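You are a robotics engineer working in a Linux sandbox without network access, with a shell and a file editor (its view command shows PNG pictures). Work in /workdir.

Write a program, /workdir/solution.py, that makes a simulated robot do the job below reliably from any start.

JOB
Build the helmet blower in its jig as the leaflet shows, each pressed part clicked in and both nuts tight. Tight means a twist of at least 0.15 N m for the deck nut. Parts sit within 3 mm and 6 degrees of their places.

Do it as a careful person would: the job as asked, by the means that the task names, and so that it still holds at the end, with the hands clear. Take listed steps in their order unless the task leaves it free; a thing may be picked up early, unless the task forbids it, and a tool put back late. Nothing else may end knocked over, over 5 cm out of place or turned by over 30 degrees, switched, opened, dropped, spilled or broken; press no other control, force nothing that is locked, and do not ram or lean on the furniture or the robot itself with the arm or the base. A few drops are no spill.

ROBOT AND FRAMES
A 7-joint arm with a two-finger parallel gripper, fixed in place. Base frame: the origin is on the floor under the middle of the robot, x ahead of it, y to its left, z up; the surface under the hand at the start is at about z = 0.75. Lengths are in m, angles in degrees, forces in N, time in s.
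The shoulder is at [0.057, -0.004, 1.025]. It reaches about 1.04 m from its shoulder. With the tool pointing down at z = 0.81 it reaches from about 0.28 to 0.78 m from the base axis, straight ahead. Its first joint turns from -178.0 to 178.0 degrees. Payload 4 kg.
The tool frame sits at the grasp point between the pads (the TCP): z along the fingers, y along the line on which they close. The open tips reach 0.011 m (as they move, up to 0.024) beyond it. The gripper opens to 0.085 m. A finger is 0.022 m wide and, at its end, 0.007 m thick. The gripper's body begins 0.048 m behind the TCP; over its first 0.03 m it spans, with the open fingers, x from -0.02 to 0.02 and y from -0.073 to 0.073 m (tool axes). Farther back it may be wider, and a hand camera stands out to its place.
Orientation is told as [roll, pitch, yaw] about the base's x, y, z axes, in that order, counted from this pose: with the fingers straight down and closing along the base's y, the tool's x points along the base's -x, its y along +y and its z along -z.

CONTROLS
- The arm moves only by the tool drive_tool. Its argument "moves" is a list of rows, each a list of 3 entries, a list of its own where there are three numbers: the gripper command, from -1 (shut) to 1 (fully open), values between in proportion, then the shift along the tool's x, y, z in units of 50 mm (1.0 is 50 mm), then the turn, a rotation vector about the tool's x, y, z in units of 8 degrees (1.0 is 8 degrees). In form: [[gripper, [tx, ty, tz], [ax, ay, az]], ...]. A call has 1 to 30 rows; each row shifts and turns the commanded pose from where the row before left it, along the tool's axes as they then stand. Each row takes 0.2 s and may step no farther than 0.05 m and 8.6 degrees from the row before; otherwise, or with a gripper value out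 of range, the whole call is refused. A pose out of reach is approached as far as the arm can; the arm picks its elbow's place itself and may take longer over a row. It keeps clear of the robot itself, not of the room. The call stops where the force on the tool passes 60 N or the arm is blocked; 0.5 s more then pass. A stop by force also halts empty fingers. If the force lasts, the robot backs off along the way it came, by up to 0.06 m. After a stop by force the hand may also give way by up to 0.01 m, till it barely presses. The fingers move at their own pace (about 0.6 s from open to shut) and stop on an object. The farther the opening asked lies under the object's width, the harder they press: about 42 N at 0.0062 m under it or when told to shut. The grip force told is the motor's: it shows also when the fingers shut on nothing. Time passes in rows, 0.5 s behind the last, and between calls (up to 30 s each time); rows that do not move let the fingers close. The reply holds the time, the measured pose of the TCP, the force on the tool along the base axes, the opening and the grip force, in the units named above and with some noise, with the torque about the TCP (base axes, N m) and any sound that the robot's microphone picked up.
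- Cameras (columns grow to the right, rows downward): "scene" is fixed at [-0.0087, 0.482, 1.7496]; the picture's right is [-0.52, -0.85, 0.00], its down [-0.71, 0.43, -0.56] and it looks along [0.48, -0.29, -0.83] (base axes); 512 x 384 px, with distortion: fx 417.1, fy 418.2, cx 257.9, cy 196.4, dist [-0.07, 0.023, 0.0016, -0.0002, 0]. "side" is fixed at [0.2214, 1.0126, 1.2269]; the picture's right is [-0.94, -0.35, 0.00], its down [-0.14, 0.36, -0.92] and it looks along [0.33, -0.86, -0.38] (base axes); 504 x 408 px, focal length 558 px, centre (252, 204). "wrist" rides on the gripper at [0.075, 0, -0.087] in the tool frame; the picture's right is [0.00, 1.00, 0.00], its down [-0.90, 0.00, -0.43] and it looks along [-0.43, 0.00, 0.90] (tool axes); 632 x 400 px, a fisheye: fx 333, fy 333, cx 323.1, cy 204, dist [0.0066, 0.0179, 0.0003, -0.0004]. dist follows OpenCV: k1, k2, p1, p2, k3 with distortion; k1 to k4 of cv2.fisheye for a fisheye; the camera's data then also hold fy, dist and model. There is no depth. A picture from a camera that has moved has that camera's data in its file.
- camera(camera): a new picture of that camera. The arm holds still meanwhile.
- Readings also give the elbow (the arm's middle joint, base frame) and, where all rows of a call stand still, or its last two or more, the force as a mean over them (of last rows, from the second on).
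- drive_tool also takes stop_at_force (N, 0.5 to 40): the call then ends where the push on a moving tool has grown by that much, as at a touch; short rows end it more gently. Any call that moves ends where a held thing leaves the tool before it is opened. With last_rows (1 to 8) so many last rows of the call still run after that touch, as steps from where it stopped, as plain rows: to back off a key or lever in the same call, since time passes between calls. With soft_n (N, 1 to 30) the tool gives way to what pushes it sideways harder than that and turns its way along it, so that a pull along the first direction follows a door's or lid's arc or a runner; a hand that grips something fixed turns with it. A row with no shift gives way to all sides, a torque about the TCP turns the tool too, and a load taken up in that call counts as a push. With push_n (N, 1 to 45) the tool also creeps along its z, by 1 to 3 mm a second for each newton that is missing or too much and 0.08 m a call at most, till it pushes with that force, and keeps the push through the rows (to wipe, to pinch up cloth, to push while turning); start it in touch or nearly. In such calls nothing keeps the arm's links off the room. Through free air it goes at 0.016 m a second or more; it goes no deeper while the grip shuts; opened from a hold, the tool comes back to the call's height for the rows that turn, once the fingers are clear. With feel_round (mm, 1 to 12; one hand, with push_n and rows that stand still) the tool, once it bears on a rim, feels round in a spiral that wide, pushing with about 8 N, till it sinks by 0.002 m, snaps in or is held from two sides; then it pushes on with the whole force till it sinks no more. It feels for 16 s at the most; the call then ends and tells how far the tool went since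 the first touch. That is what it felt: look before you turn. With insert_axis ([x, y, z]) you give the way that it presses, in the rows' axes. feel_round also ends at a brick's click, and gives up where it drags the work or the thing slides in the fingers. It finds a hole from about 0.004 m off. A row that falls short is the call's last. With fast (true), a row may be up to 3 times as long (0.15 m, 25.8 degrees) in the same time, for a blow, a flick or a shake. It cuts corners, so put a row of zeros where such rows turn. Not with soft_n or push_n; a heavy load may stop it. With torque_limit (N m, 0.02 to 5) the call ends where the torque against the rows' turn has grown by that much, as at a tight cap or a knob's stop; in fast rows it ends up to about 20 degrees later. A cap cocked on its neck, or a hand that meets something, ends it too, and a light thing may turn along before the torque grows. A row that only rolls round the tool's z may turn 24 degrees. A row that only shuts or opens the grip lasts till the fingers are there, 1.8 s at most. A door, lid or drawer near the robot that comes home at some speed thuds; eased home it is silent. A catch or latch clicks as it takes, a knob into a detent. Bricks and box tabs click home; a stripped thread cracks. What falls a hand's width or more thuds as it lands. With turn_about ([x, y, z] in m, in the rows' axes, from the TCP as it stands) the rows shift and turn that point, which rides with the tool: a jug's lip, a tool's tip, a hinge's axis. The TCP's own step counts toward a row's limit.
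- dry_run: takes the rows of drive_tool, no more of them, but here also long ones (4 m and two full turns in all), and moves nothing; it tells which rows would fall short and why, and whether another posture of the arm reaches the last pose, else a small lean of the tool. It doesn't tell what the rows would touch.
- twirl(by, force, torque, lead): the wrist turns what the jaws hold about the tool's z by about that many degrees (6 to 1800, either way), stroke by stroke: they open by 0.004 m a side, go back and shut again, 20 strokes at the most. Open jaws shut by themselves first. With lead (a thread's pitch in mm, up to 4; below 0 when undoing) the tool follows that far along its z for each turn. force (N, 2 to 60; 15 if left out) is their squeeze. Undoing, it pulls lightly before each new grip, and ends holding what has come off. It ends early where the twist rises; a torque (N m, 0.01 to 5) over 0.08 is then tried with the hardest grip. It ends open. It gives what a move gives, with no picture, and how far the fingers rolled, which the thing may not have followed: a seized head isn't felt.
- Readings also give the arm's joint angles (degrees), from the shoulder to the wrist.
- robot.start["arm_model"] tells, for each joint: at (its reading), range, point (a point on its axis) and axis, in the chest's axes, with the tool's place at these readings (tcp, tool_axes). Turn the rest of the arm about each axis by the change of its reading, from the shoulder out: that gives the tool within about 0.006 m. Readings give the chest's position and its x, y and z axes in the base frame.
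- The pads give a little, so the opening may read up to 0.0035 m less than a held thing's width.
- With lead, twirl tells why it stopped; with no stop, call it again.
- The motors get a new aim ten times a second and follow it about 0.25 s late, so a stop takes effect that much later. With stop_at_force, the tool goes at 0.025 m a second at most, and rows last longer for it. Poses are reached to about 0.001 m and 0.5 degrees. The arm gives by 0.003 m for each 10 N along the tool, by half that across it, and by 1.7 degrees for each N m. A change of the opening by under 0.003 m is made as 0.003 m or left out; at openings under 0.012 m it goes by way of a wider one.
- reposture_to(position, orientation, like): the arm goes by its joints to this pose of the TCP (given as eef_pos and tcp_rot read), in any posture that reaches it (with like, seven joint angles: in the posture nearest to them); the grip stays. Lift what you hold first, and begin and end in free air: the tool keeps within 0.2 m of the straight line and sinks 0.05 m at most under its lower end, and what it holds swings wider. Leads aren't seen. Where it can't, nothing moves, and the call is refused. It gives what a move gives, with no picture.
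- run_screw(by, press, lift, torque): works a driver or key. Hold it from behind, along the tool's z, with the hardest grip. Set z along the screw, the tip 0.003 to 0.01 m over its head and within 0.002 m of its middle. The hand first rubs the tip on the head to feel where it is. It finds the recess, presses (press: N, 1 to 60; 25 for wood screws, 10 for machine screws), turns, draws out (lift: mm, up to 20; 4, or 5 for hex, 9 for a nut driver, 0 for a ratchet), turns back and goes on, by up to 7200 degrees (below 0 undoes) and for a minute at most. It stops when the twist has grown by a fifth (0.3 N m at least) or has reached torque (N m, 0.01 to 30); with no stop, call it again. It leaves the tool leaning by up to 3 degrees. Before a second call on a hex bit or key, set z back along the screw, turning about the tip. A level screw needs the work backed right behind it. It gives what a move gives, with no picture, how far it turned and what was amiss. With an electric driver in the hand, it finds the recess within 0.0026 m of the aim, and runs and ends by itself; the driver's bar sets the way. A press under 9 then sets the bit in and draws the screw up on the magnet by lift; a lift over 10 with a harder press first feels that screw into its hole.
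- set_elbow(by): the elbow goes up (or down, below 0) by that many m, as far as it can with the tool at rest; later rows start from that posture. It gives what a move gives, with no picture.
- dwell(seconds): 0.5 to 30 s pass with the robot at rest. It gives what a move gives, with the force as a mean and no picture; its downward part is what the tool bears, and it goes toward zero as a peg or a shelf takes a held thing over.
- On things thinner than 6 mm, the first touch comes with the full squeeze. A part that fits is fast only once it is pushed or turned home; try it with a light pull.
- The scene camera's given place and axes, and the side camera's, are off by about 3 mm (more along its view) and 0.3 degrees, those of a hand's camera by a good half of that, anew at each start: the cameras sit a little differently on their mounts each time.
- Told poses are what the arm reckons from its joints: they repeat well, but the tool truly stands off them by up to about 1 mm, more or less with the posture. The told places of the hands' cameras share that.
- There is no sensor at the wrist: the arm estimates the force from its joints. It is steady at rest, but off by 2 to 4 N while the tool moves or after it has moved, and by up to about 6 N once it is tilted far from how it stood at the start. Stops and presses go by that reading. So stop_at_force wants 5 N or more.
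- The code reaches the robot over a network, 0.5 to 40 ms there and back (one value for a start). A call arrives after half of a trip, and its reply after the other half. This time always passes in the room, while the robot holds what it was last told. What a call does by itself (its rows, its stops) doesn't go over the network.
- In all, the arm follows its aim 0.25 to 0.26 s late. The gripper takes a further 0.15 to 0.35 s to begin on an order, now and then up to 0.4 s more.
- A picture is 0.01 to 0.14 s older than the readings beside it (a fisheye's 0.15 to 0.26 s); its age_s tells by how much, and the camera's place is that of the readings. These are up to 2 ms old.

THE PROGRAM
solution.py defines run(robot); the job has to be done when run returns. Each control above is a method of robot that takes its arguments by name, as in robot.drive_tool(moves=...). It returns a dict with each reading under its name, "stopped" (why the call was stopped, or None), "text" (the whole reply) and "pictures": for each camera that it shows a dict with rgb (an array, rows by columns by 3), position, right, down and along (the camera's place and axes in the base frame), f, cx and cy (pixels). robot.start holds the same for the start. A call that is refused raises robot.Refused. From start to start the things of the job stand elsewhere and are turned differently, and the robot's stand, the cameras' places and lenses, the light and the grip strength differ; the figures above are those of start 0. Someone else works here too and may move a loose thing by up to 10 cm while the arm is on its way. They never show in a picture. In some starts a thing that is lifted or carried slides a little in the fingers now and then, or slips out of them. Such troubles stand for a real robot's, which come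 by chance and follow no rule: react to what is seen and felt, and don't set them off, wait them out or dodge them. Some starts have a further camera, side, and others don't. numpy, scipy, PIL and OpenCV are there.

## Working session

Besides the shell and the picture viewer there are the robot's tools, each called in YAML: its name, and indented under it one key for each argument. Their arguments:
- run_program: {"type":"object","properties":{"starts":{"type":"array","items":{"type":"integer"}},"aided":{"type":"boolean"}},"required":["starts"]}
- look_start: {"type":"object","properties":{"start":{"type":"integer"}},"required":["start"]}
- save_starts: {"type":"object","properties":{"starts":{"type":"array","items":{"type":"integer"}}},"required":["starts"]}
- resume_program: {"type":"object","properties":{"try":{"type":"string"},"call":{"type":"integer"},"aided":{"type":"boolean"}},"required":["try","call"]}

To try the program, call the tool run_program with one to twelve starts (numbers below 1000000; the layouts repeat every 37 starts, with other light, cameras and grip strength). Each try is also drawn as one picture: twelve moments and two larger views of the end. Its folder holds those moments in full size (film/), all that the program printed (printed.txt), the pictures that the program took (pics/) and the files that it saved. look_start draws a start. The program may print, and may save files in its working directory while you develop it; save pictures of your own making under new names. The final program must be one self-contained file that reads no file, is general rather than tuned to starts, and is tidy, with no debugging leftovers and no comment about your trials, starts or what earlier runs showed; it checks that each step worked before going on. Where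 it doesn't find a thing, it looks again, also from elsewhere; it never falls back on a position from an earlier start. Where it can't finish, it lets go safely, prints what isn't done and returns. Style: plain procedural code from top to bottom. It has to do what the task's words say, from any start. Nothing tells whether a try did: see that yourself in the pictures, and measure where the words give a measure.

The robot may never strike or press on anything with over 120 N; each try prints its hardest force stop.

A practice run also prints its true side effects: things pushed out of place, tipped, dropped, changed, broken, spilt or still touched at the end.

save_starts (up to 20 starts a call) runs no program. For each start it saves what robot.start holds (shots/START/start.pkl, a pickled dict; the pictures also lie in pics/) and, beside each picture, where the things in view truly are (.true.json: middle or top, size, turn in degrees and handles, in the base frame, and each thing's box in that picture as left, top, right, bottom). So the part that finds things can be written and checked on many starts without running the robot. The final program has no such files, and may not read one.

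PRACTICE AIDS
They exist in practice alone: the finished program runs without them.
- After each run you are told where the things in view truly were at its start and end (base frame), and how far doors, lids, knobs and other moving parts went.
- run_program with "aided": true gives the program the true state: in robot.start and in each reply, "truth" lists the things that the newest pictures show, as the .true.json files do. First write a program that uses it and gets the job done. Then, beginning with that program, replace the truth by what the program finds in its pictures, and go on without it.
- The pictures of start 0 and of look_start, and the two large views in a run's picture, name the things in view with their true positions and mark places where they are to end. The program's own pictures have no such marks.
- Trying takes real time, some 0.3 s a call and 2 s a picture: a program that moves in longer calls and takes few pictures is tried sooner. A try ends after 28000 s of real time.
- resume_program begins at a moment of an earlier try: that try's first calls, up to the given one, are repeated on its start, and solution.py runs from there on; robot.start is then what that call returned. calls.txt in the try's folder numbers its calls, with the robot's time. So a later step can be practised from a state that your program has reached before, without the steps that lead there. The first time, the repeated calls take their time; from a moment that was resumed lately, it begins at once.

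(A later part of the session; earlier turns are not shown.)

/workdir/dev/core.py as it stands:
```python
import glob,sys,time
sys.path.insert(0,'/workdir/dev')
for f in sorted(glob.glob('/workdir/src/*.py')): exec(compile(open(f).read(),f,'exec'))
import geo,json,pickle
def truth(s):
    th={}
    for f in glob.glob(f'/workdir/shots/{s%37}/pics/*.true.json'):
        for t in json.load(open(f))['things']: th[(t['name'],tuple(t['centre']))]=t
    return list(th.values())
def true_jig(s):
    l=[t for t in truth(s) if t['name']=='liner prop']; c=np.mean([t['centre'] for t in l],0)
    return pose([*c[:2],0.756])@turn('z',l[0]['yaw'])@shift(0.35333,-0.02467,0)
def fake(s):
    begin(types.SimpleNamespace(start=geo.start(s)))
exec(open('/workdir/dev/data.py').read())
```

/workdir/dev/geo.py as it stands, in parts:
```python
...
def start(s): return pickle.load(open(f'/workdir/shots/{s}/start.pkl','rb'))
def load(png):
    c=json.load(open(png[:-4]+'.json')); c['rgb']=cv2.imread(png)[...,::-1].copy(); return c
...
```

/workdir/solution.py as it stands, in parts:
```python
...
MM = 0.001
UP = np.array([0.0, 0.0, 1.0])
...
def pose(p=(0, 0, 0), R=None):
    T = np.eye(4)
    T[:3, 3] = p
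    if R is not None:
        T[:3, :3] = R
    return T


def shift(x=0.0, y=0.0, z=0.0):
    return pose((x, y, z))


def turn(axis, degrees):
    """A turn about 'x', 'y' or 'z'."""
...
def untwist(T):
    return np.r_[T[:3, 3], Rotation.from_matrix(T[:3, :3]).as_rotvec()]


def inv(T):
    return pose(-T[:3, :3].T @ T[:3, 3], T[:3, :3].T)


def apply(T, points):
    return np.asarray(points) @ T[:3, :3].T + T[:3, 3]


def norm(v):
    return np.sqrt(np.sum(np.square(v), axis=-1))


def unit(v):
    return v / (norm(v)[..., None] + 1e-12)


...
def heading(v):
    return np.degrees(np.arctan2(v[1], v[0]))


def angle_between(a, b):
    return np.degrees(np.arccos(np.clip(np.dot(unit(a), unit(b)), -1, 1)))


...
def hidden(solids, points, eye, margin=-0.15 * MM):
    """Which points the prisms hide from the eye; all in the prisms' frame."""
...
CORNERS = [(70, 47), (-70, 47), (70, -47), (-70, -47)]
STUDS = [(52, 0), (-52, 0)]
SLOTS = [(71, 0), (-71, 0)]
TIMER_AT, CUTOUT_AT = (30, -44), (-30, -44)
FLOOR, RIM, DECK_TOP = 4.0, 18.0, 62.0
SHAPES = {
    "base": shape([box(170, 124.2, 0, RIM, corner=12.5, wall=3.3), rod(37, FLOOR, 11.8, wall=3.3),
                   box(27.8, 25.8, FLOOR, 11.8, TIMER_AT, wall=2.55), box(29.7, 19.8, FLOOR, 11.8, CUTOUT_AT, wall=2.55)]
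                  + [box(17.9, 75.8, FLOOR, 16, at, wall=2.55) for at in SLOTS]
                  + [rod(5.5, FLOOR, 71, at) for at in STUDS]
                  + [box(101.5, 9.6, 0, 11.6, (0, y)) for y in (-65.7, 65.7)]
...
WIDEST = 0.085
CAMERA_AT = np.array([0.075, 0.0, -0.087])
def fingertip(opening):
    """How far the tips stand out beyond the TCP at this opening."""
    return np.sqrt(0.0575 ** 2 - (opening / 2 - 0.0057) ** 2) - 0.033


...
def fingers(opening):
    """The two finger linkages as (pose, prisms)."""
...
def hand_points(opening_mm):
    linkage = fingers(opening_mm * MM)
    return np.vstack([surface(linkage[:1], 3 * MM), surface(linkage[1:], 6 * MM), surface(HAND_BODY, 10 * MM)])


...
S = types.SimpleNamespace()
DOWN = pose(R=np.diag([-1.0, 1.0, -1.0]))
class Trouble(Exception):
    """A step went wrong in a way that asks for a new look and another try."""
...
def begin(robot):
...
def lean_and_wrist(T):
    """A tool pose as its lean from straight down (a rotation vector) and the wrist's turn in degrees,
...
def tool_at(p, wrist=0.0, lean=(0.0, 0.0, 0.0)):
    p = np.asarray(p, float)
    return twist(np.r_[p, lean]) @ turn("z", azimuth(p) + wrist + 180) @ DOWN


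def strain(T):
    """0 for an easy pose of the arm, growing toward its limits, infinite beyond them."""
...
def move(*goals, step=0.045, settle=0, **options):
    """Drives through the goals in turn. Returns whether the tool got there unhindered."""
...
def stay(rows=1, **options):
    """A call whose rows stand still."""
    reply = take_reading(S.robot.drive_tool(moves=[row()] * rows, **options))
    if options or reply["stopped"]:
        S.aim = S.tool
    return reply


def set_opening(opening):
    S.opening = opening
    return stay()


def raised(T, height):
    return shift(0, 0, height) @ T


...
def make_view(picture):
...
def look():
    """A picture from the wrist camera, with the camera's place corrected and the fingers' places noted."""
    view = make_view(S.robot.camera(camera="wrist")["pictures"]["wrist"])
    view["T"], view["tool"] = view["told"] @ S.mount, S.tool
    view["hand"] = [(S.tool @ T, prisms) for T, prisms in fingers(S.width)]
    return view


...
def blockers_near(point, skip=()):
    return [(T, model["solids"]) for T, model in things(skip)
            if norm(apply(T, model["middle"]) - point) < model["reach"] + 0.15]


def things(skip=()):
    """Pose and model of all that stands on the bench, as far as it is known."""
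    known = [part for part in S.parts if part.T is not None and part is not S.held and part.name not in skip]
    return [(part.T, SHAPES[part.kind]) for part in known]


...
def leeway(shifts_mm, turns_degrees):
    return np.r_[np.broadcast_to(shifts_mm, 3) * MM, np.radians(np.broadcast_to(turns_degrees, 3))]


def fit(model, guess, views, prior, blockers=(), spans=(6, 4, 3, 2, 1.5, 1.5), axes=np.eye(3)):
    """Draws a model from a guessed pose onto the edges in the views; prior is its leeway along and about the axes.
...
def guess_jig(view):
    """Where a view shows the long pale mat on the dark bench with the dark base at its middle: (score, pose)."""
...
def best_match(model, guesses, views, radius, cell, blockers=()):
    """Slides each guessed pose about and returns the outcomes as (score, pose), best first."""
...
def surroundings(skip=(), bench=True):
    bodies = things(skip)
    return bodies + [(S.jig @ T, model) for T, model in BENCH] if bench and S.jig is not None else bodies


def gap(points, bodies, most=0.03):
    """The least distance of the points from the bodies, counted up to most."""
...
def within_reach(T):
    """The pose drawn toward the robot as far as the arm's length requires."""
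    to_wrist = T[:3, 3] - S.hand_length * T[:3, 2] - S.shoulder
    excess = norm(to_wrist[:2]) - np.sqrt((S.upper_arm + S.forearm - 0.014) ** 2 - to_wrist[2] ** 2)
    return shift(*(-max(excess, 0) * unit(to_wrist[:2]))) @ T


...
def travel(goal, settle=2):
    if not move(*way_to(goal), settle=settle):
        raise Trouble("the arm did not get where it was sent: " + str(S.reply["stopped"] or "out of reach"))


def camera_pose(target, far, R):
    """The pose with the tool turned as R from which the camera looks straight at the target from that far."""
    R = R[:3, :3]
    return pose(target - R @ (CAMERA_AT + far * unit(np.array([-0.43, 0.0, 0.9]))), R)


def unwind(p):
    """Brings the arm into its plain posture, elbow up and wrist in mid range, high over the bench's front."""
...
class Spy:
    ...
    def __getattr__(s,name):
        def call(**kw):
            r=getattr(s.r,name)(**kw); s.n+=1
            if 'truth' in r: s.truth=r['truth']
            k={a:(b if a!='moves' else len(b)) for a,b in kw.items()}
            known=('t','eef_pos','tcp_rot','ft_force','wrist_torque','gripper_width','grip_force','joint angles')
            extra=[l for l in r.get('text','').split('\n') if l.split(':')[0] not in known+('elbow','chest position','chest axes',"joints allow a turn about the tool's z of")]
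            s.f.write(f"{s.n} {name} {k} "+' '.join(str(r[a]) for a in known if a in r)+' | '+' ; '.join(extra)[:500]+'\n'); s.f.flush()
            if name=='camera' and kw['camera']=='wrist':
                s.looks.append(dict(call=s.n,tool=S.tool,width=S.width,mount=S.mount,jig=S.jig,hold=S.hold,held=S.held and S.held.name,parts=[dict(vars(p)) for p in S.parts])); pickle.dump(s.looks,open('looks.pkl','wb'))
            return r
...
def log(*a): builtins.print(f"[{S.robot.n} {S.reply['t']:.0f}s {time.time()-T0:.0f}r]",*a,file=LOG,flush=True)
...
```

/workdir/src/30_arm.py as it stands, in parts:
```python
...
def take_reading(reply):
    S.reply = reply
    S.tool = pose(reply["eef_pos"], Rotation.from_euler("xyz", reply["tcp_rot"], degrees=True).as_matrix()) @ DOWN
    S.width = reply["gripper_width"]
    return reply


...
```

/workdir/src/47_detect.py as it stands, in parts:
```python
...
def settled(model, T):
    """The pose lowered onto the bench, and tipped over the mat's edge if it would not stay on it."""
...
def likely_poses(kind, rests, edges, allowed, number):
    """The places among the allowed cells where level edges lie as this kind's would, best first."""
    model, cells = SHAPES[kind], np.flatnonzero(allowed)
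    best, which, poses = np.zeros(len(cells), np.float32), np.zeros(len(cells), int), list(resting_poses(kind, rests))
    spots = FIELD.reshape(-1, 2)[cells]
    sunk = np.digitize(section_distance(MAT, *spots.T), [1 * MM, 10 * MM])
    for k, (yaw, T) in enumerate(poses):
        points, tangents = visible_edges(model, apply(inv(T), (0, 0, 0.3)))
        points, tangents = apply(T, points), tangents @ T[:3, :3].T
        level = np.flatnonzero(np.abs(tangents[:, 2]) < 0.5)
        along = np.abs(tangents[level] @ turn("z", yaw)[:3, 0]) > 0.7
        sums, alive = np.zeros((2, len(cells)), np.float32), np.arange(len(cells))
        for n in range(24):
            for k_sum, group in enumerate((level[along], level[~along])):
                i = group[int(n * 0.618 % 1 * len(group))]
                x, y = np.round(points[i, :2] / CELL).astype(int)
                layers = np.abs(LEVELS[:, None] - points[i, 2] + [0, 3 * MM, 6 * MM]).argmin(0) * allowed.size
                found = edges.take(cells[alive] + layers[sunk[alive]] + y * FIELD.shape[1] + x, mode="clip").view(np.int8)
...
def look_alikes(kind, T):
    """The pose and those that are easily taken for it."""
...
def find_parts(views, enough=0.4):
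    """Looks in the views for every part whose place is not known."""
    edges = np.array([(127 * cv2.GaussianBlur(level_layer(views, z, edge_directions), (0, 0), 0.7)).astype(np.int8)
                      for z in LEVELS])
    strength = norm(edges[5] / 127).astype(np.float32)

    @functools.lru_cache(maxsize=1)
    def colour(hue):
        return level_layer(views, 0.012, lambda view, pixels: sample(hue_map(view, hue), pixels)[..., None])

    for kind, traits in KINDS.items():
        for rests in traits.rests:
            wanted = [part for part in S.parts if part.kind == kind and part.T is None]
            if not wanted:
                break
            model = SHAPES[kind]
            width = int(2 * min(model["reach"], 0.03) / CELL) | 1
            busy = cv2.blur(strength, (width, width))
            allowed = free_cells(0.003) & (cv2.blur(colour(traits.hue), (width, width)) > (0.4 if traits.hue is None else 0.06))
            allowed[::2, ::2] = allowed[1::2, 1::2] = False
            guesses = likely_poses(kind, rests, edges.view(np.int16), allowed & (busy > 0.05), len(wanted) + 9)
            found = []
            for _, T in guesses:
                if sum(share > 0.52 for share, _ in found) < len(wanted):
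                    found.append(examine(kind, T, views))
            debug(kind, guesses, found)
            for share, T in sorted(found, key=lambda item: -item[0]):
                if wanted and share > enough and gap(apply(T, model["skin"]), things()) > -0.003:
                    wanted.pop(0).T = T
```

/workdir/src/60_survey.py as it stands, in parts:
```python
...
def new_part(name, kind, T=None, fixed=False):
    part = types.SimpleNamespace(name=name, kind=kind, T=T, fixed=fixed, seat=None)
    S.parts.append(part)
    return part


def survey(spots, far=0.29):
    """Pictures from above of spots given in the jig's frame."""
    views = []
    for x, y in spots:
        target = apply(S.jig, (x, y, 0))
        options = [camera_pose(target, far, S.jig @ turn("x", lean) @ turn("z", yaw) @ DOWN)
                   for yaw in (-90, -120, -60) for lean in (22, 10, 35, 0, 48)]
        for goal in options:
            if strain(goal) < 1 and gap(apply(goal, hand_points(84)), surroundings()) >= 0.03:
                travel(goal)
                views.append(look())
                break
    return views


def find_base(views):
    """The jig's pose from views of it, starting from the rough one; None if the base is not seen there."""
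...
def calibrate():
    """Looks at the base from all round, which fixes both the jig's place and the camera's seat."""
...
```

```bash
cd /workdir
python3 - <<'E'
s=open('/workdir/src/47_detect.py').read()
s=s.replace("            debug(kind, guesses, found)\n","            debug(kind, guesses, found)  #D\n")
s=s.replace('''        points, tangents = apply(T, points), tangents @ T[:3, :3].T
        level''','''        points, tangents = apply(T, points), tangents @ T[:3, :3].T
        level''')
open('/workdir/src/47_detect.py','w').write(s)
E
cat > dev/build.py <<'E'
import glob,sys
s=''.join(open(f).read() for f in sorted(glob.glob('/workdir/src/*.py')))
if sys.argv[1:]==['final']: s=''.join(l for l in s.splitlines(True) if not l.rstrip().endswith('#D'))
else:
    for f in sys.argv[1:]: s+='\n\n'+open('/workdir/dev/'+f).read()
open('/workdir/solution.py','w').write(s); compile(s,'solution.py','exec'); print(s.count('\n'),'lines')
E
cat > src/65_plan.py <<'E'


# ---------------------------------------------------------------- choosing grasps

# Where each kind is gripped (mm): its width between the pads, the yaw of the closing line from its y axis
# (None: round), half the face's breadth, and the heights between which the face lies.
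GRIPS = {
    "motor": [(29.6, None, 0, 1, 27.5)],
    "fan": [(18, None, 0, 11, 20.3)],
    "filter": [(70, 0, 6, 0, 48), (12, 90, 35, 0, 48)],
    "timer": [(20, 0, 11, 0, 40), (22, 90, 10, 0, 40)],
    "cutout": [(14, 0, 12, 0, 28), (24, 90, 7, 0, 28)],
    "deck": [(50, None, 0, 44, 59)],
    "nut": [(22, None, 0, 0, 12)],
    "wheel": [(23, None, 0, 0, 10.2)],
    "heater": [(41.5, None, 0, 0, 30)],
    "duct": [(57, None, 0, 0, 90)],
    "guard": [(56.6, None, 0, 7.7, 18.8)],
    "prop": [(17.6, None, 0, 75.5, 80.4)],
}


def is_round(kind):
    return KINDS[kind].spin < 90


def grasps(kind, T, tilts):
    """The ways to grip a kind that rests at T, tilted so many degrees from its axis: (cost, width, tool in its frame)."""
    first_yaw = heading(np.cross(T[2, :3], UP)) - 90 if abs(T[2, 2]) < 0.998 else 0.0
    for width, yaw, breadth, z0, z1 in GRIPS[kind]:
        across, up = np.meshgrid(np.linspace(-breadth, breadth, 15 if breadth else 1), np.linspace(z0, z1, 25))
        face = np.c_[across.ravel(), 0 * up.ravel(), up.ravel()] * MM
        tip = fingertip(width * MM)
        for tilt in tilts:
            yaws = [a for a in (first_yaw + np.arange(0, 360, 15) if yaw is None else (yaw, yaw + 180))
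                    if abs((T @ turn("z", a))[2, 1]) < 0.26 and (T @ turn("z", a) @ turn("y", tilt))[2, 2] > 0.33]
            if tilt == 0:
                places = [(z1, bite) for bite in (5, 6.5, 8, 9.5, 11, 13, 16, 20, 25, 30) if bite < z1 - z0 + 10]
            else:
                places = itertools.product(np.linspace(z0, z1, 3 + min(int((z1 - z0) / 5), 7))[1:], (0, 2.5, 5, 8, 12))
            for height, bite in places if yaws else []:
                G = shift(0, 0, height * MM) @ turn("y", tilt) @ DOWN @ shift(0, 0, bite * MM - tip)
                on_pad = apply(inv(G), face)
                on_pad = on_pad[(np.abs(on_pad[:, 0]) < 10 * MM) & (on_pad[:, 2] < tip - 0.5 * MM) & (on_pad[:, 2] > tip - 0.036)]
                lever = norm(on_pad.std(0)) if len(on_pad) > 3 else 0.0
                if lever > 1.1 * MM:
                    for a in yaws:
                        slope = abs((T @ turn("z", a))[2, 1])
                        yield 4 * MM / lever + 3 * slope + abs(tilt) / 90, width * MM, turn("z", a) @ G


def room_for_hand(tool, width, bodies, own):
    """(cost, margin): how tight it is to come down onto a grasp with the fingers a margin wider on each side."""
    best = (np.inf, None)
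    shut = gap(apply(tool, hand_points(round(width / MM))), bodies, 0.006)
    for margin in (5 * MM, 3 * MM, 2 * MM) if shut > 0.8 * MM else ():
        points = apply(tool, hand_points(round(min(width + 2 * margin, WIDEST) / MM)))
        low = points[points[:, 2] < points[:, 2].min() + 0.06]
        points = np.vstack([points] + [low[::2] + rise * UP for rise in (0.008, 0.02, 0.04)])
        room = min(shut, gap(points, bodies, 0.006), gap(points, [own], 0.006) + 0.5 * MM)
        if room > 0.8 * MM:
            best = min(best, (3 * MM / room + 2 * MM / margin - 0.9, margin), key=lambda item: item[0])
        if room >= min(shut, margin):
            break
    return best


def tool_cost(tool):
    lean, wrist = lean_and_wrist(tool)
    return 2 * strain(tool) + 0.5 * norm(lean) ** 2


def plan_transfer(part, targets, tilts, good_enough=0.0):
    """The best grasp to take the part from where it rests to one of the (cost, pose) targets, or None."""
    model, bodies, known = SHAPES[part.kind], surroundings([part.name]), {}

    def room(tool, width, T):
        key = (np.round(tool[:3] * 500).astype(int).tobytes(), width)
        if key not in known:
            known[key] = room_for_hand(tool, width, bodies, (T, model))
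        return known[key]

    def ends(G):
        """The target poses for this grasp with the arm's cost there, cheapest first."""
        lean = angle_between(G[:3, 2], -UP)
        level = inv(turn("z", heading(G[:2, 1]))) if is_round(part.kind) else np.eye(4)
        key = np.round((level @ G)[:3, :3], 2).tobytes(), round(lean)
        if key not in known:
            known[key] = sorted(((cost + tool_cost(P @ level @ G), k) for k, (cost, P) in enumerate(targets)))[:12]
        return [(cost, targets[k][1] @ level) for cost, k in known[key] if np.isfinite(cost)]

    options = []
    middle = shift(*model["middle"])
    for T in [part.T] + ([part.T @ middle @ INVERTED @ inv(middle)] if KINDS[part.kind].flips else []):
        for cost, width, G in grasps(part.kind, T, tilts):
            cost += tool_cost(T @ G)
            if np.isfinite(cost) and ends(G):
                options.append((cost + ends(G)[0][0], cost, T, width, G))
    best = types.SimpleNamespace(cost=np.inf)
    for least, cost, T, width, G in sorted(options, key=lambda option: option[0]):
        if least > best.cost - 0.1:
            break
        tight, margin = room(T @ G, width, T)
        for end_cost, P in ends(G):
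            if cost + tight + end_cost > best.cost - 0.1:
                break
            end_tight, end_margin = room(P @ G, width, P)
            if cost + tight + end_cost + end_tight < best.cost and np.isfinite(strain(P @ G)):
                best = types.SimpleNamespace(cost=cost + tight + end_cost + end_tight, T=T, G=G, P=P, width=width,
                                             margin=margin, end_margin=end_margin)
    return best if np.isfinite(best.cost) else None


def seat_of(part):
    return named(part.host).T @ part.seat


def seats(part):
    step = 15 if is_round(part.kind) else KINDS[part.kind].spin
    return [(0.0, seat_of(part) @ turn("z", yaw)) for yaw in np.arange(0, 360, step)]


def parking_places(part, rest):
    """Free spots on the bench's front strip, with the part turned as rest and at all yaws."""
    model, others, out = SHAPES[part.kind], things([part.name]), []
    for x, y in itertools.product(np.arange(-0.48, 0.49, 0.06), (-0.17, -0.23)):
        spot = apply(S.jig, (x, y - max(0.0, model["reach"] - 0.06), 0))
        far = norm(spot[:2] - S.shoulder[:2])
        if 0.38 < far < 0.66 and gap(spot[None], others, 0.2) > model["reach"] + 0.05:
            out.append((2 * norm(spot - part.T[:3, 3]) + 3 * abs(far - 0.52), spot))
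    poses = []
    for cost, spot in sorted(out, key=lambda item: item[0])[:8]:
        T = settled(model, pose(spot, rest[:3, :3]) @ shift(*-model["middle"]))
        poses += [(cost, shift(*spot) @ turn("z", yaw) @ shift(*-spot) @ T) for yaw in range(0, 360, 20)]
    return poses


def tilt_of(part):
    tilt = angle_between(part.T[:3, 2], UP)
    return min(tilt, 180 - tilt) if KINDS[part.kind].flips else tilt


def next_move(part):
    """A plan that takes the part to its seat or else to a spot from which that is easier; None if there is none."""
    tilt = tilt_of(part)
    if tilt < 7:
        plan = plan_transfer(part, seats(part), [0])
        if plan:
            plan.home = True
            return plan
    tilts = [0, 11, -11, 22, -22, 33, -33] if tilt < 45 else [t * s for t in (48, 55, 62, 69) for s in (1, -1)]
    plan = plan_transfer(part, parking_places(part, UPRIGHT), tilts) if tilt < 135 else None
    if plan:
        plan.home = False
    return plan
E
cat > src/70_handle.py <<'E'


# ---------------------------------------------------------------- looking closely

def close_views(target, reach, skip, number=2):
    """Pictures of a spot from near by, from sides as different as the arm allows."""
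    outward = np.cross(-UP, np.r_[unit(target[:2] - S.shoulder[:2]), 0])
    bodies, blockers = surroundings(), blockers_near(target, skip)
    around = target + reach * np.array([(0.7, 0, 0), (-0.7, 0, 0), (0, 0.7, 0), (0, -0.7, 0), (0, 0, 0)])
    points, options = hand_points(round(S.opening / MM))[::2], []
    for wrist, lean in itertools.product(range(-120, 121, 30), (0, 14, 28)):
        for far in max(0.16, 0.12 + 0.9 * reach) + np.arange(0, 0.13, 0.02):
            goal = camera_pose(target, far, tool_at(target, wrist, np.radians(lean) * outward))
            if np.isfinite(strain(goal)) and gap(apply(goal, points), bodies, 0.018) >= 0.018:
                eye = apply(goal, CAMERA_AT)
                hid = np.any([hidden(prisms, apply(inv(T), around), apply(inv(T), eye)) for T, prisms in blockers] + [0 * around[:, 0]], 0)
                options.append((strain(goal) + 10 * far + 3 * hid.mean() + lean / 100, goal, unit(eye - target)))
                break
    views, taken = [], []
    while options and len(views) < number:
        costs = [cost + 0.2 * abs(lean_and_wrist(goal)[1] - lean_and_wrist(S.aim)[1]) / 90
                 + (sum(max(0, 48 - angle_between(way, other)) for other in taken) / 12 if taken else 0)
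                 for cost, goal, way in options]
        _, goal, way = options.pop(int(np.argmin(costs)))
        travel(goal)
        views.append(look())
        taken.append(way)
    return views


def inspect(part):
    """Measures where a loose part rests. Returns whether it is still about where it was thought to be."""
    model = SHAPES[part.kind]
    views = close_views(apply(part.T, model["middle"]), model["reach"], [part.name])
    blockers = blockers_near(part.T[:3, 3], [part.name])
    guess = best_match(model, [part.T], views, 6 * MM, 0.75 * MM, blockers)[0][1]
    found = [fit(model, T, views, leeway(3, 5), blockers) for T in look_alikes(part.kind, guess)]
    T, share = max(found, key=lambda item: item[1])
    log("inspect", part.name, [round(f[1], 2) for f in found], brief(T), "moved", small(inv(part.T) @ T), against_truth(part, T))  #D
    part.T = T if share > 0.35 else None
    return part.T is not None


# ---------------------------------------------------------------- taking and putting down

def pick_up(part, plan):
    model, part.T = SHAPES[part.kind], plan.T
    grasp = part.T @ plan.G
    S.opening = min(plan.width + 2 * plan.margin, WIDEST)
    tips = apply(grasp, hand_points(round(S.opening / MM)))[:, 2].min()
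    hover = max(apply(part.T, model["skin"])[:, 2].max() - tips, 0.01) + 0.008
    travel(within_reach(raised(grasp, hover)), settle=3)
    view = look()
    T, share = fit(model, part.T, [view], leeway((2, 2, 0.3), (0.3, 0.3, 2)), blockers_near(part.T[:3, 3], [part.name]))
    log("hover", round(share, 2), small(inv(part.T) @ T))  #D
    if share < 0.25 or norm(apply(T, model["middle"]) - apply(part.T, model["middle"])) > 3 * MM:
        raise Trouble("the " + part.name + " is no longer where it was")
    part.T, grasp = T, T @ plan.G
    move(raised(grasp, hover - 0.005))
    if not move(grasp, step=0.008, settle=1, stop_at_force=9):
        raise Trouble("the fingers met something on the way down to the " + part.name)
    set_opening(max(plan.width - 0.009, 0.0))
    stay(2)
    log("grip", round(S.width / MM, 2), "of", plan.width / MM, S.reply["grip_force"], small(inv(grasp) @ S.tool))  #D
    if not -0.0045 < S.width - plan.width < 0.0015:
        set_opening(min(plan.width + 2 * plan.margin, WIDEST))
        raise Trouble("the fingers did not close on the " + part.name + " as they should")
    off = apply(inv(S.tool), grasp[:3, 3])
    S.held, S.hold, S.grip_width = part, shift(off[0], 0, off[2]) @ inv(plan.G), S.width
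    move(within_reach(raised(S.aim, 0.02)), step=0.01, settle=2)
    measure_hold(look())


def measure_hold(view):
    """Refines how the part sits in the fingers."""
    part = S.held
    if abs(S.width - S.grip_width) > 0.004:
        raise Trouble("the " + part.name + " slipped out of the fingers")
    model, before = SHAPES[part.kind], view["tool"] @ S.hold
    spin = 4 if GRIPS[part.kind][0][1] is None else 1.0
    T, share = fit(model, before, [view], leeway((1.5, 0.4, 0.5), (0.7, 2.5, spin)), blockers_near(before[:3, 3]),
                   axes=view["tool"][:3, :3])
    S.hold = inv(view["tool"]) @ T
    log("hold", round(share, 2), small(inv(view["tool"]) @ T @ inv(before) @ view["tool"]), against_truth(part, T))  #D


def tool_for(target, like):
    """The tool pose that puts the held part at the target; a round part may keep the turn that it has with like."""
    if is_round(S.held.kind):
        now = (like @ S.hold)[:3, :3]
        target = pose(target[:3, 3], Rotation.from_rotvec(np.cross(now[:, 2], target[:3, 2])).as_matrix() @ now)
    return target @ inv(S.hold)


def let_go(width, margin):
    part = S.held
    part.T, S.held = S.tool @ S.hold, None
    set_opening(min(width + 2 * margin, WIDEST))
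    stay()
    tips = apply(S.tool, hand_points(round(S.opening / MM)))[:, 2].min()
    move(within_reach(raised(S.aim, apply(part.T, SHAPES[part.kind]["skin"])[:, 2].max() - tips + 0.01)), step=0.015)


def put_down(plan):
    planned = plan.P @ plan.G
    travel(raised(tool_for(plan.P, planned), 0.012), settle=3)
    measure_hold(look())
    goal = tool_for(plan.P, planned)
    move(raised(goal, 0.005))
    move(raised(goal, -0.4 * MM), step=0.003, settle=1, stop_at_force=7)
    log("put", small(inv(goal) @ S.tool), S.reply["ft_force"], S.reply["stopped"])  #D
    let_go(plan.width, plan.end_margin)


# ---------------------------------------------------------------- fitting parts

def line_up(part, plan):
    """Brings the held part just over its seat, by what one picture shows of both. Returns the seated tool pose."""
    host, planned = named(part.host), plan.P @ plan.G
    seat = inv(host.T) @ plan.P
    travel(raised(tool_for(plan.P, planned), part.depth + 0.005), settle=3)
    view = look()
    measure_hold(view)
    blockers = blockers_near(plan.P[:3, 3], [host.name]) + [(S.tool @ S.hold, SHAPES[part.kind]["solids"])]
    T, share = fit(SHAPES[host.kind], host.T, [view], leeway((1, 1, 0.3), (0.03, 0.03, 0.2)), blockers, (3, 2, 1.5, 1.5))
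    log("host", round(share, 2), small(inv(host.T) @ T))  #D
    goal = tool_for(T @ seat, planned)
    move(raised(goal, part.depth + 0.002), settle=2)
    log("lined", small(inv(raised(goal, part.depth + 0.002)) @ S.tool), against_truth(part, S.tool @ S.hold))  #D
    return goal


def press_in(part, plan):
    goal = line_up(part, plan)
    reply = stay(2, push_n=30, feel_round=3, insert_axis=(-S.tool[2, :3]).tolist())
    log("pressed", small(inv(goal) @ S.tool), reply["ft_force"], reply["text"].split("\n")[-3:], against_truth(part, S.tool @ S.hold))  #D
    let_go(plan.width, plan.end_margin)
    part.T, part.fixed = plan.P, True
E
cat > src/90_job.py <<'E'


# ---------------------------------------------------------------- the job

def list_parts():
    """The leaflet's steps: each part, the part that takes it, its seat there (mm), and how deep it goes in (mm)."""
    steps = [("motor", "motor", "base", (0, 0, FLOOR), 8), ("fan", "fan", "base", (0, 0, 34), 12)]
    steps += [(side + " filter", "filter", "base", (*at, FLOOR), 12) for side, at in zip(("right", "left"), SLOTS)]
    steps += [("timer", "timer", "base", (*TIMER_AT, FLOOR), 8), ("cutout", "cutout", "base", (*CUTOUT_AT, FLOOR), 8),
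              ("deck", "deck", "base", (0, 0, RIM), 14)]
    steps += [(side + " nut", "nut", "deck", (*at, 44), 9) for side, at in zip(("right", "left"), STUDS)]
    steps += [("timer wheel", "wheel", "deck", (*TIMER_AT, 45), 10), ("heater ring", "heater", "deck", (0, 0, 44), 15),
              ("duct", "duct", "deck", (0, 0, 44), 15), ("guard", "guard", "duct", (0, 0, 82.3), 8)]
    steps += [("prop " + str(k + 1), "prop", "deck", (*at, 44), 9) for k, at in enumerate(CORNERS)]
    for name, kind, host, seat, depth in steps:
        part = new_part(name, kind)
        part.host, part.seat, part.depth = host, shift(*np.array(seat) * MM), depth * MM


def look_round():
    _, S.jig = guess_jig(make_view(S.robot.start["pictures"]["scene"]))
    unwind(apply(S.jig, (-0.25, 0, 0)))
    views = survey([(x, 0.0) for x in np.linspace(-0.42, 0.42, 7)] + [(x, -0.13) for x in np.linspace(0.42, -0.42, 5)])
    S.jig = find_base(views)
    base = new_part("base", "base", S.jig, fixed=True)
    list_parts()
    for _ in range(1):
        calibrate()
    base.T = S.jig
    for view in views:
        view["T"] = view["told"] @ S.mount
    find_parts(views)


def fit_part(part):
    while not part.fixed:
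        inspect(part)
        plan = next_move(part)
        log("plan", part.name, describe(plan))  #D
        pick_up(part, plan)
        if plan.home:
            press_in(part, plan)
        else:
            put_down(plan)


def run(robot):
    begin(robot)
    look_round()
    for part in S.parts[1:]:
        fit_part(part)
E
python3 - <<'E'
s=open('/workdir/src/60_survey.py').read()
s=s.replace('''def survey(spots, far=0.29)''','''def named(name):
    return next(part for part in S.parts if part.name == name)


def survey(spots, far=0.28)''')
open('/workdir/src/60_survey.py','w').write(s)
E
cat > dev/w_fmt.py <<'E'
# dev formatting helpers
def brief(T):
    J=inv(S.jig)@T; return f"({J[0,3]*1e3:.1f},{J[1,3]*1e3:.1f},{J[2,3]*1e3:.1f} yaw{heading(J[:2,0] if abs(J[2,2])>.7 else J[:2,2]):.1f} tilt{angle_between(J[:3,2],UP):.1f})"
def small(T):
    v=untwist(T)*np.r_[[1e3]*3,[57.3]*3]; return '['+' '.join(f'{a:.1f}' for a in v)+']'
def describe(p):
    if p is None: return None
    a,b=lean_and_wrist(p.T@p.G),lean_and_wrist(p.P@p.G); tip=apply(p.G,(0,0,fingertip(p.width)))
    return f"{'HOME' if p.home else 'park'} c{p.cost:.1f} w{p.width*1e3:.0f} tipz{tip[2]*1e3:.1f} m{p.margin*1e3:.0f}/{p.end_margin*1e3:.0f} lean{norm(a[0])*57.3:.0f}/{norm(b[0])*57.3:.0f} wrist{a[1]:.0f}/{b[1]:.0f}"+('' if p.home else ' to'+brief(p.P))
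TRUE_NAMES={'deck':'blower deck','duct':'air duct','prop':'liner prop','filter':'air filter','heater':'heater ring','guard':'nozzle guard','fan':'fan','timer':'timer','cutout':'thermal cutout','wheel':'timer wheel','motor':'fan motor','nut':'deck nut'}
def against_truth(part,T):
    tr=getattr(S.robot,'truth',None)
    if not tr: return ''
    c=apply(T,SHAPES[part.kind]['middle']); l=[t for t in (tr['things'] if isinstance(tr,dict) else tr) if t['name']==TRUE_NAMES[part.kind]]
    if not l: return 'T?'
    t=min(l,key=lambda t:norm(c-t['centre'])); e=(c-t['centre'])*1e3
    return f"T({e[0]:.1f},{e[1]:.1f},{e[2]:.1f} z{t.get('foot_top_z')} tilt{t.get('tilt')} yaw{t.get('yaw')})"
def debug(kind,g,f): log('find',kind,*[f"{a:.2f}/{b:.2f}"+(brief(T) if b>0.33 else '') for (a,_),(b,T) in zip(g,f)])
E
cat > dev/t6.py <<'E'
exec(open('/workdir/dev/core.py').read()); exec(open('/workdir/dev/w_fmt.py').read())
for s in sys.argv[1:]:
    fake(int(s)); S.jig,S.mount=np.load(f'/workdir/runs/008_start{s}/calib.npy')
    new_part('base','base',S.jig,True); list_parts()
    for n,k,T in pickle.load(open(f'/workdir/tmp/parts{s}.pkl','rb'))[1:]:
        next(p for p in S.parts if p.kind==k and p.T is None).T=T
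    print('start',s); t1=time.time()
    for p in S.parts[1:]:
        for i in range(3):
            t0=time.time(); was=brief(p.T); plan=next_move(p)
            if len(sys.argv)==2 or plan is None or not plan.home or plan.cost>4.5: print(' ',p.name,was,describe(plan),f'{time.time()-t0:.1f}s')
            if plan is None: p.T=seat_of(p); break
            p.T=plan.P
            if plan.home: p.T=seat_of(p); break
    print(f'  {time.time()-t1:.0f}s')
E
python3 dev/t6.py 11
```

```text
start 11
  motor (131.2,-62.5,14.5 yaw95.5 tilt88.3) park c3.5 w30 tipz14.4 m5/5 lean19/69 wrist32/27 to(360.0,-170.0,-6.0 yaw150.3 tilt0.0) 6.8s
  motor (360.0,-170.0,-6.0 yaw150.3 tilt0.0) HOME c1.2 w30 tipz11.5 m5/5 lean0/0 wrist-3/-20 0.9s
  fan (214.7,-41.7,0.4 yaw0.1 tilt0.6) HOME c2.6 w18 tipz13.8 m5/5 lean1/0 wrist35/-5 3.9s
  right filter (179.5,40.1,-0.1 yaw-0.2 tilt0.1) HOME c0.7 w70 tipz23.0 m5/5 lean0/0 wrist-63/-72 0.1s
  left filter (117.0,22.2,-0.1 yaw-2.1 tilt0.6) HOME c0.8 w70 tipz23.0 m5/5 lean1/0 wrist-70/-89 0.1s
  timer (351.0,-75.4,10.6 yaw25.5 tilt89.9) park c3.9 w22 tipz16.9 m5/5 lean21/69 wrist-16/28 to(360.0,-170.0,-6.0 yaw150.3 tilt0.0) 1.3s
  timer (360.0,-170.0,-6.0 yaw150.3 tilt0.0) HOME c0.6 w22 tipz20.0 m5/5 lean0/0 wrist27/15 0.1s
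  cutout (285.1,-44.2,0.3 yaw-1.1 tilt1.1) park c1.6 w24 tipz16.0 m5/5 lean21/22 wrist41/7 to(360.0,-170.0,-6.0 yaw-49.7 tilt0.0) 11.4s
  cutout (360.0,-170.0,-6.0 yaw-49.7 tilt0.0) HOME c0.9 w24 tipz17.0 m5/5 lean0/0 wrist7/7 0.2s
  deck (-212.9,-0.6,-0.2 yaw0.0 tilt0.0) HOME c1.4 w50 tipz46.0 m5/5 lean0/0 wrist-16/10 1.3s
  right nut (-334.7,-95.5,-6.5 yaw-0.0 tilt1.6) HOME c3.1 w22 tipz4.0 m5/5 lean2/0 wrist-35/-29 1.1s
  left nut (-436.9,-51.7,-0.4 yaw-0.0 tilt1.2) HOME c2.5 w22 tipz4.0 m5/5 lean1/0 wrist-26/-42 1.2s
  timer wheel (434.6,-59.4,0.6 yaw-0.0 tilt1.2) HOME c2.7 w23 tipz3.7 m5/5 lean1/0 wrist52/15 1.2s
  heater ring (239.4,40.2,0.2 yaw0.0 tilt1.1) HOME c1.5 w42 tipz19.0 m5/5 lean1/0 wrist-13/-5 1.6s
  duct (310.5,-32.0,27.4 yaw92.7 tilt89.4) park c2.3 w57 tipz34.6 m5/5 lean43/48 wrist42/66 to(360.0,-170.0,-6.0 yaw10.2 tilt0.0) 1.2s
  duct (360.0,-170.0,-6.0 yaw10.2 tilt0.0) HOME c0.6 w57 tipz60.0 m5/5 lean0/0 wrist7/-5 0.1s
  guard (397.6,0.1,-0.0 yaw1.2 tilt0.2) HOME c2.2 w57 tipz10.8 m5/5 lean0/0 wrist-28/-5 1.4s
  prop 1 (-334.4,6.9,-0.1 yaw-0.0 tilt0.3) HOME c2.8 w18 tipz73.9 m5/5 lean0/0 wrist31/1 0.1s
  prop 2 (-389.6,7.3,-0.4 yaw-0.0 tilt0.3) HOME c2.8 w18 tipz67.4 m5/5 lean0/0 wrist-33/1 0.1s
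  prop 3 (-389.9,57.0,-0.4 yaw-0.0 tilt0.0) HOME c2.8 w18 tipz67.4 m5/5 lean0/0 wrist-16/5 0.1s
  prop 4 (-334.8,57.2,-0.3 yaw-0.0 tilt0.2) HOME c2.8 w18 tipz67.4 m5/5 lean0/0 wrist-11/1 0.1s
  34s
```

```bash
cd /workdir && cat >> src/70_handle.py <<'E'


def screw_on(part, plan):
    goal = line_up(part, plan)
    reply = stay(2, push_n=6, feel_round=2, insert_axis=(-S.tool[2, :3]).tolist())
    log("set", small(inv(goal) @ S.tool), reply["ft_force"], reply["text"].split("\n")[-3:], against_truth(part, S.tool @ S.hold))  #D
    for _ in range(3):
        reply = take_reading(S.robot.twirl(by=1080, lead=1.0, torque=0.22, force=20))
        log("twirl", small(inv(goal) @ S.tool), reply["ft_force"], reply["text"].split("\n")[-4:])  #D
        look()
        log(against_truth(part, S.tool @ S.hold))  #D
        S.aim = S.tool
        if reply["stopped"]:
            break
    let_go(plan.width, plan.end_margin)
    part.T, part.fixed = plan.P, True
E
python3 - <<'E'
s=open('/workdir/src/90_job.py').read()
s=s.replace("            press_in(part, plan)","            (screw_on if part.kind == \"nut\" else press_in)(part, plan)")
s=s.replace("        fit_part(part)\n","        fit_part(part)\n        look()  #D\n        log(\"END\", part.name, against_truth(part, part.T))  #D\n")
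open('/workdir/src/90_job.py','w').write(s)
E
python3 dev/build.py w_fmt.py w_log.py
```

```text
1445 lines
```

run_program:
  starts: [16,11]
  aided: true

```text
start 16: the program ran to its end; ended at 715 s after 335 calls; force stops 0; side effects: blower guard is still touched; picture: runs/009_start16/film.png
truly, at the start (base frame, m): air filter middle [0.562, -0.065, 0.78], turned -90.0 degrees; air filter middle [0.562, -0.11, 0.78], turned -90.0 degrees; blower deck middle [0.503, 0.286, 0.785], turned -26.0 degrees; heater ring middle [0.591, -0.174, 0.771], turned -93.0 degrees; fan motor middle [0.477, -0.07, 0.777], turned -90.0 degrees; fan middle [0.48, -0.146, 0.767], turned -90.0 degrees; thermal cutout middle [0.477, -0.215, 0.77], turned -90.0 degrees; timer middle [0.477, -0.27, 0.79], turned -90.0 degrees; deck nut middle [0.469, 0.521, 0.756], turned -140.0 degrees; deck nut middle [0.585, 0.518, 0.759], turned -66.0 degrees; air duct middle [0.562, -0.25, 0.801], turned -90.0 degrees; nozzle guard middle [0.562, -0.335, 0.774], turned -90.0 degrees; timer wheel middle [0.463, -0.347, 0.763], turned -138.0 degrees; liner prop middle [0.53, 0.405, 0.798], turned -90.0 degrees; liner prop middle [0.58, 0.405, 0.798], turned -90.0 degrees; liner prop middle [0.53, 0.46, 0.798], turned -90.0 degrees
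truly, at the end (base frame, m): air filter middle [0.521, -0.002, 0.784], turned 90.0 degrees; air filter middle [0.521, 0.14, 0.784], turned 90.0 degrees; blower deck middle [0.52, 0.069, 0.812], turned -90.0 degrees; heater ring middle [0.523, 0.071, 0.841], turned -24.0 degrees; fan motor middle [0.521, 0.069, 0.781], turned -89.0 degrees; fan middle [0.522, 0.069, 0.802], turned -31.0 degrees; thermal cutout middle [0.477, 0.099, 0.774], turned -90.0 degrees; timer middle [0.474, 0.039, 0.795], turned -90.0 degrees; deck nut middle [0.521, 0.121, 0.829], turned -47.0 degrees; deck nut middle [0.527, 0.007, 0.837], turned 4.0 degrees; air duct middle [0.526, 0.074, 0.871], turned -60.0 degrees; nozzle guard middle [0.523, 0.071, 0.936], turned -60.0 degrees; timer wheel middle [0.479, 0.041, 0.839], turned -111.0 degrees; liner prop middle [0.53, 0.405, 0.798], turned -90.0 degrees; liner prop middle [0.58, 0.405, 0.798], turned -90.0 degrees; liner prop middle [0.53, 0.46, 0.798], turned -90.0 degrees
n.py", line 1313, in line_up
    travel(raised(tool_for(plan.P, planned), part.depth + 0.005), settle=3)
    ~~~~~~^^^^^^^^^^^^^^^^^^^^^^^^^^^^^^^^^^^^^^^^^^^^^^^^^^^^^^^^^^^^^^^^^
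  File "solution.py", line 966, in travel
    raise Trouble("the arm did not get where it was sent: " + str(S.reply["stopped"] or "out of reach"))
<run_path>.Trouble: the arm did not get where it was sent: out of reach

start 11: the program ran to its end; ended at 1130 s after 463 calls; force stops 0; side effects: none; picture: runs/009_start11/film.png
truly, at the start (base frame, m): air filter middle [0.544, -0.197, 0.78], turned 88.0 degrees; air filter middle [0.562, -0.26, 0.78], turned -90.0 degrees; blower deck middle [0.522, 0.133, 0.785], turned -90.0 degrees; heater ring middle [0.562, -0.32, 0.771], turned -90.0 degrees; fan motor middle [0.481, -0.209, 0.771], turned 7.0 degrees; fan middle [0.48, -0.296, 0.767], turned -90.0 degrees; thermal cutout middle [0.477, -0.365, 0.77], turned -90.0 degrees; timer middle [0.461, -0.463, 0.766], turned 25.0 degrees; deck nut middle [0.427, 0.255, 0.756], turned 179.0 degrees; deck nut middle [0.471, 0.357, 0.762], turned 14.0 degrees; air duct middle [0.534, -0.389, 0.784], turned 173.0 degrees; nozzle guard middle [0.521, -0.478, 0.774], turned -179.0 degrees; timer wheel middle [0.462, -0.515, 0.763], turned -123.0 degrees; liner prop middle [0.53, 0.255, 0.798], turned -90.0 degrees; liner prop middle [0.58, 0.255, 0.798], turned -90.0 degrees; liner prop middle [0.53, 0.31, 0.798], turned -90.0 degrees
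truly, at the end (base frame, m): air filter middle [0.522, -0.01, 0.784], turned 90.0 degrees; air filter middle [0.522, -0.152, 0.784], turned -90.0 degrees; blower deck middle [0.523, -0.082, 0.803], turned -90.0 degrees; heater ring middle [0.523, -0.082, 0.833], turned -59.0 degrees; fan motor middle [0.522, -0.081, 0.781], turned 150.0 degrees; fan middle [0.522, -0.081, 0.802], turned -47.0 degrees; thermal cutout middle [0.478, -0.051, 0.774], turned -90.0 degrees; timer middle [0.478, -0.091, 0.784], turned 90.0 degrees; deck nut middle [0.51, -0.128, 0.824], turned -8.0 degrees; deck nut middle [0.522, -0.029, 0.824], turned -119.0 degrees; air duct middle [0.523, -0.082, 0.863], turned 75.0 degrees; nozzle guard middle [0.523, -0.082, 0.92], turned -165.0 degrees; timer wheel middle [0.479, -0.109, 0.825], turned -94.0 degrees; liner prop middle [0.57, -0.152, 0.862], turned -163.0 degrees; liner prop middle [0.476, -0.012, 0.862], turned -135.0 degrees; liner prop middle [0.569, -0.012, 0.862], turned -103.0 degrees
```

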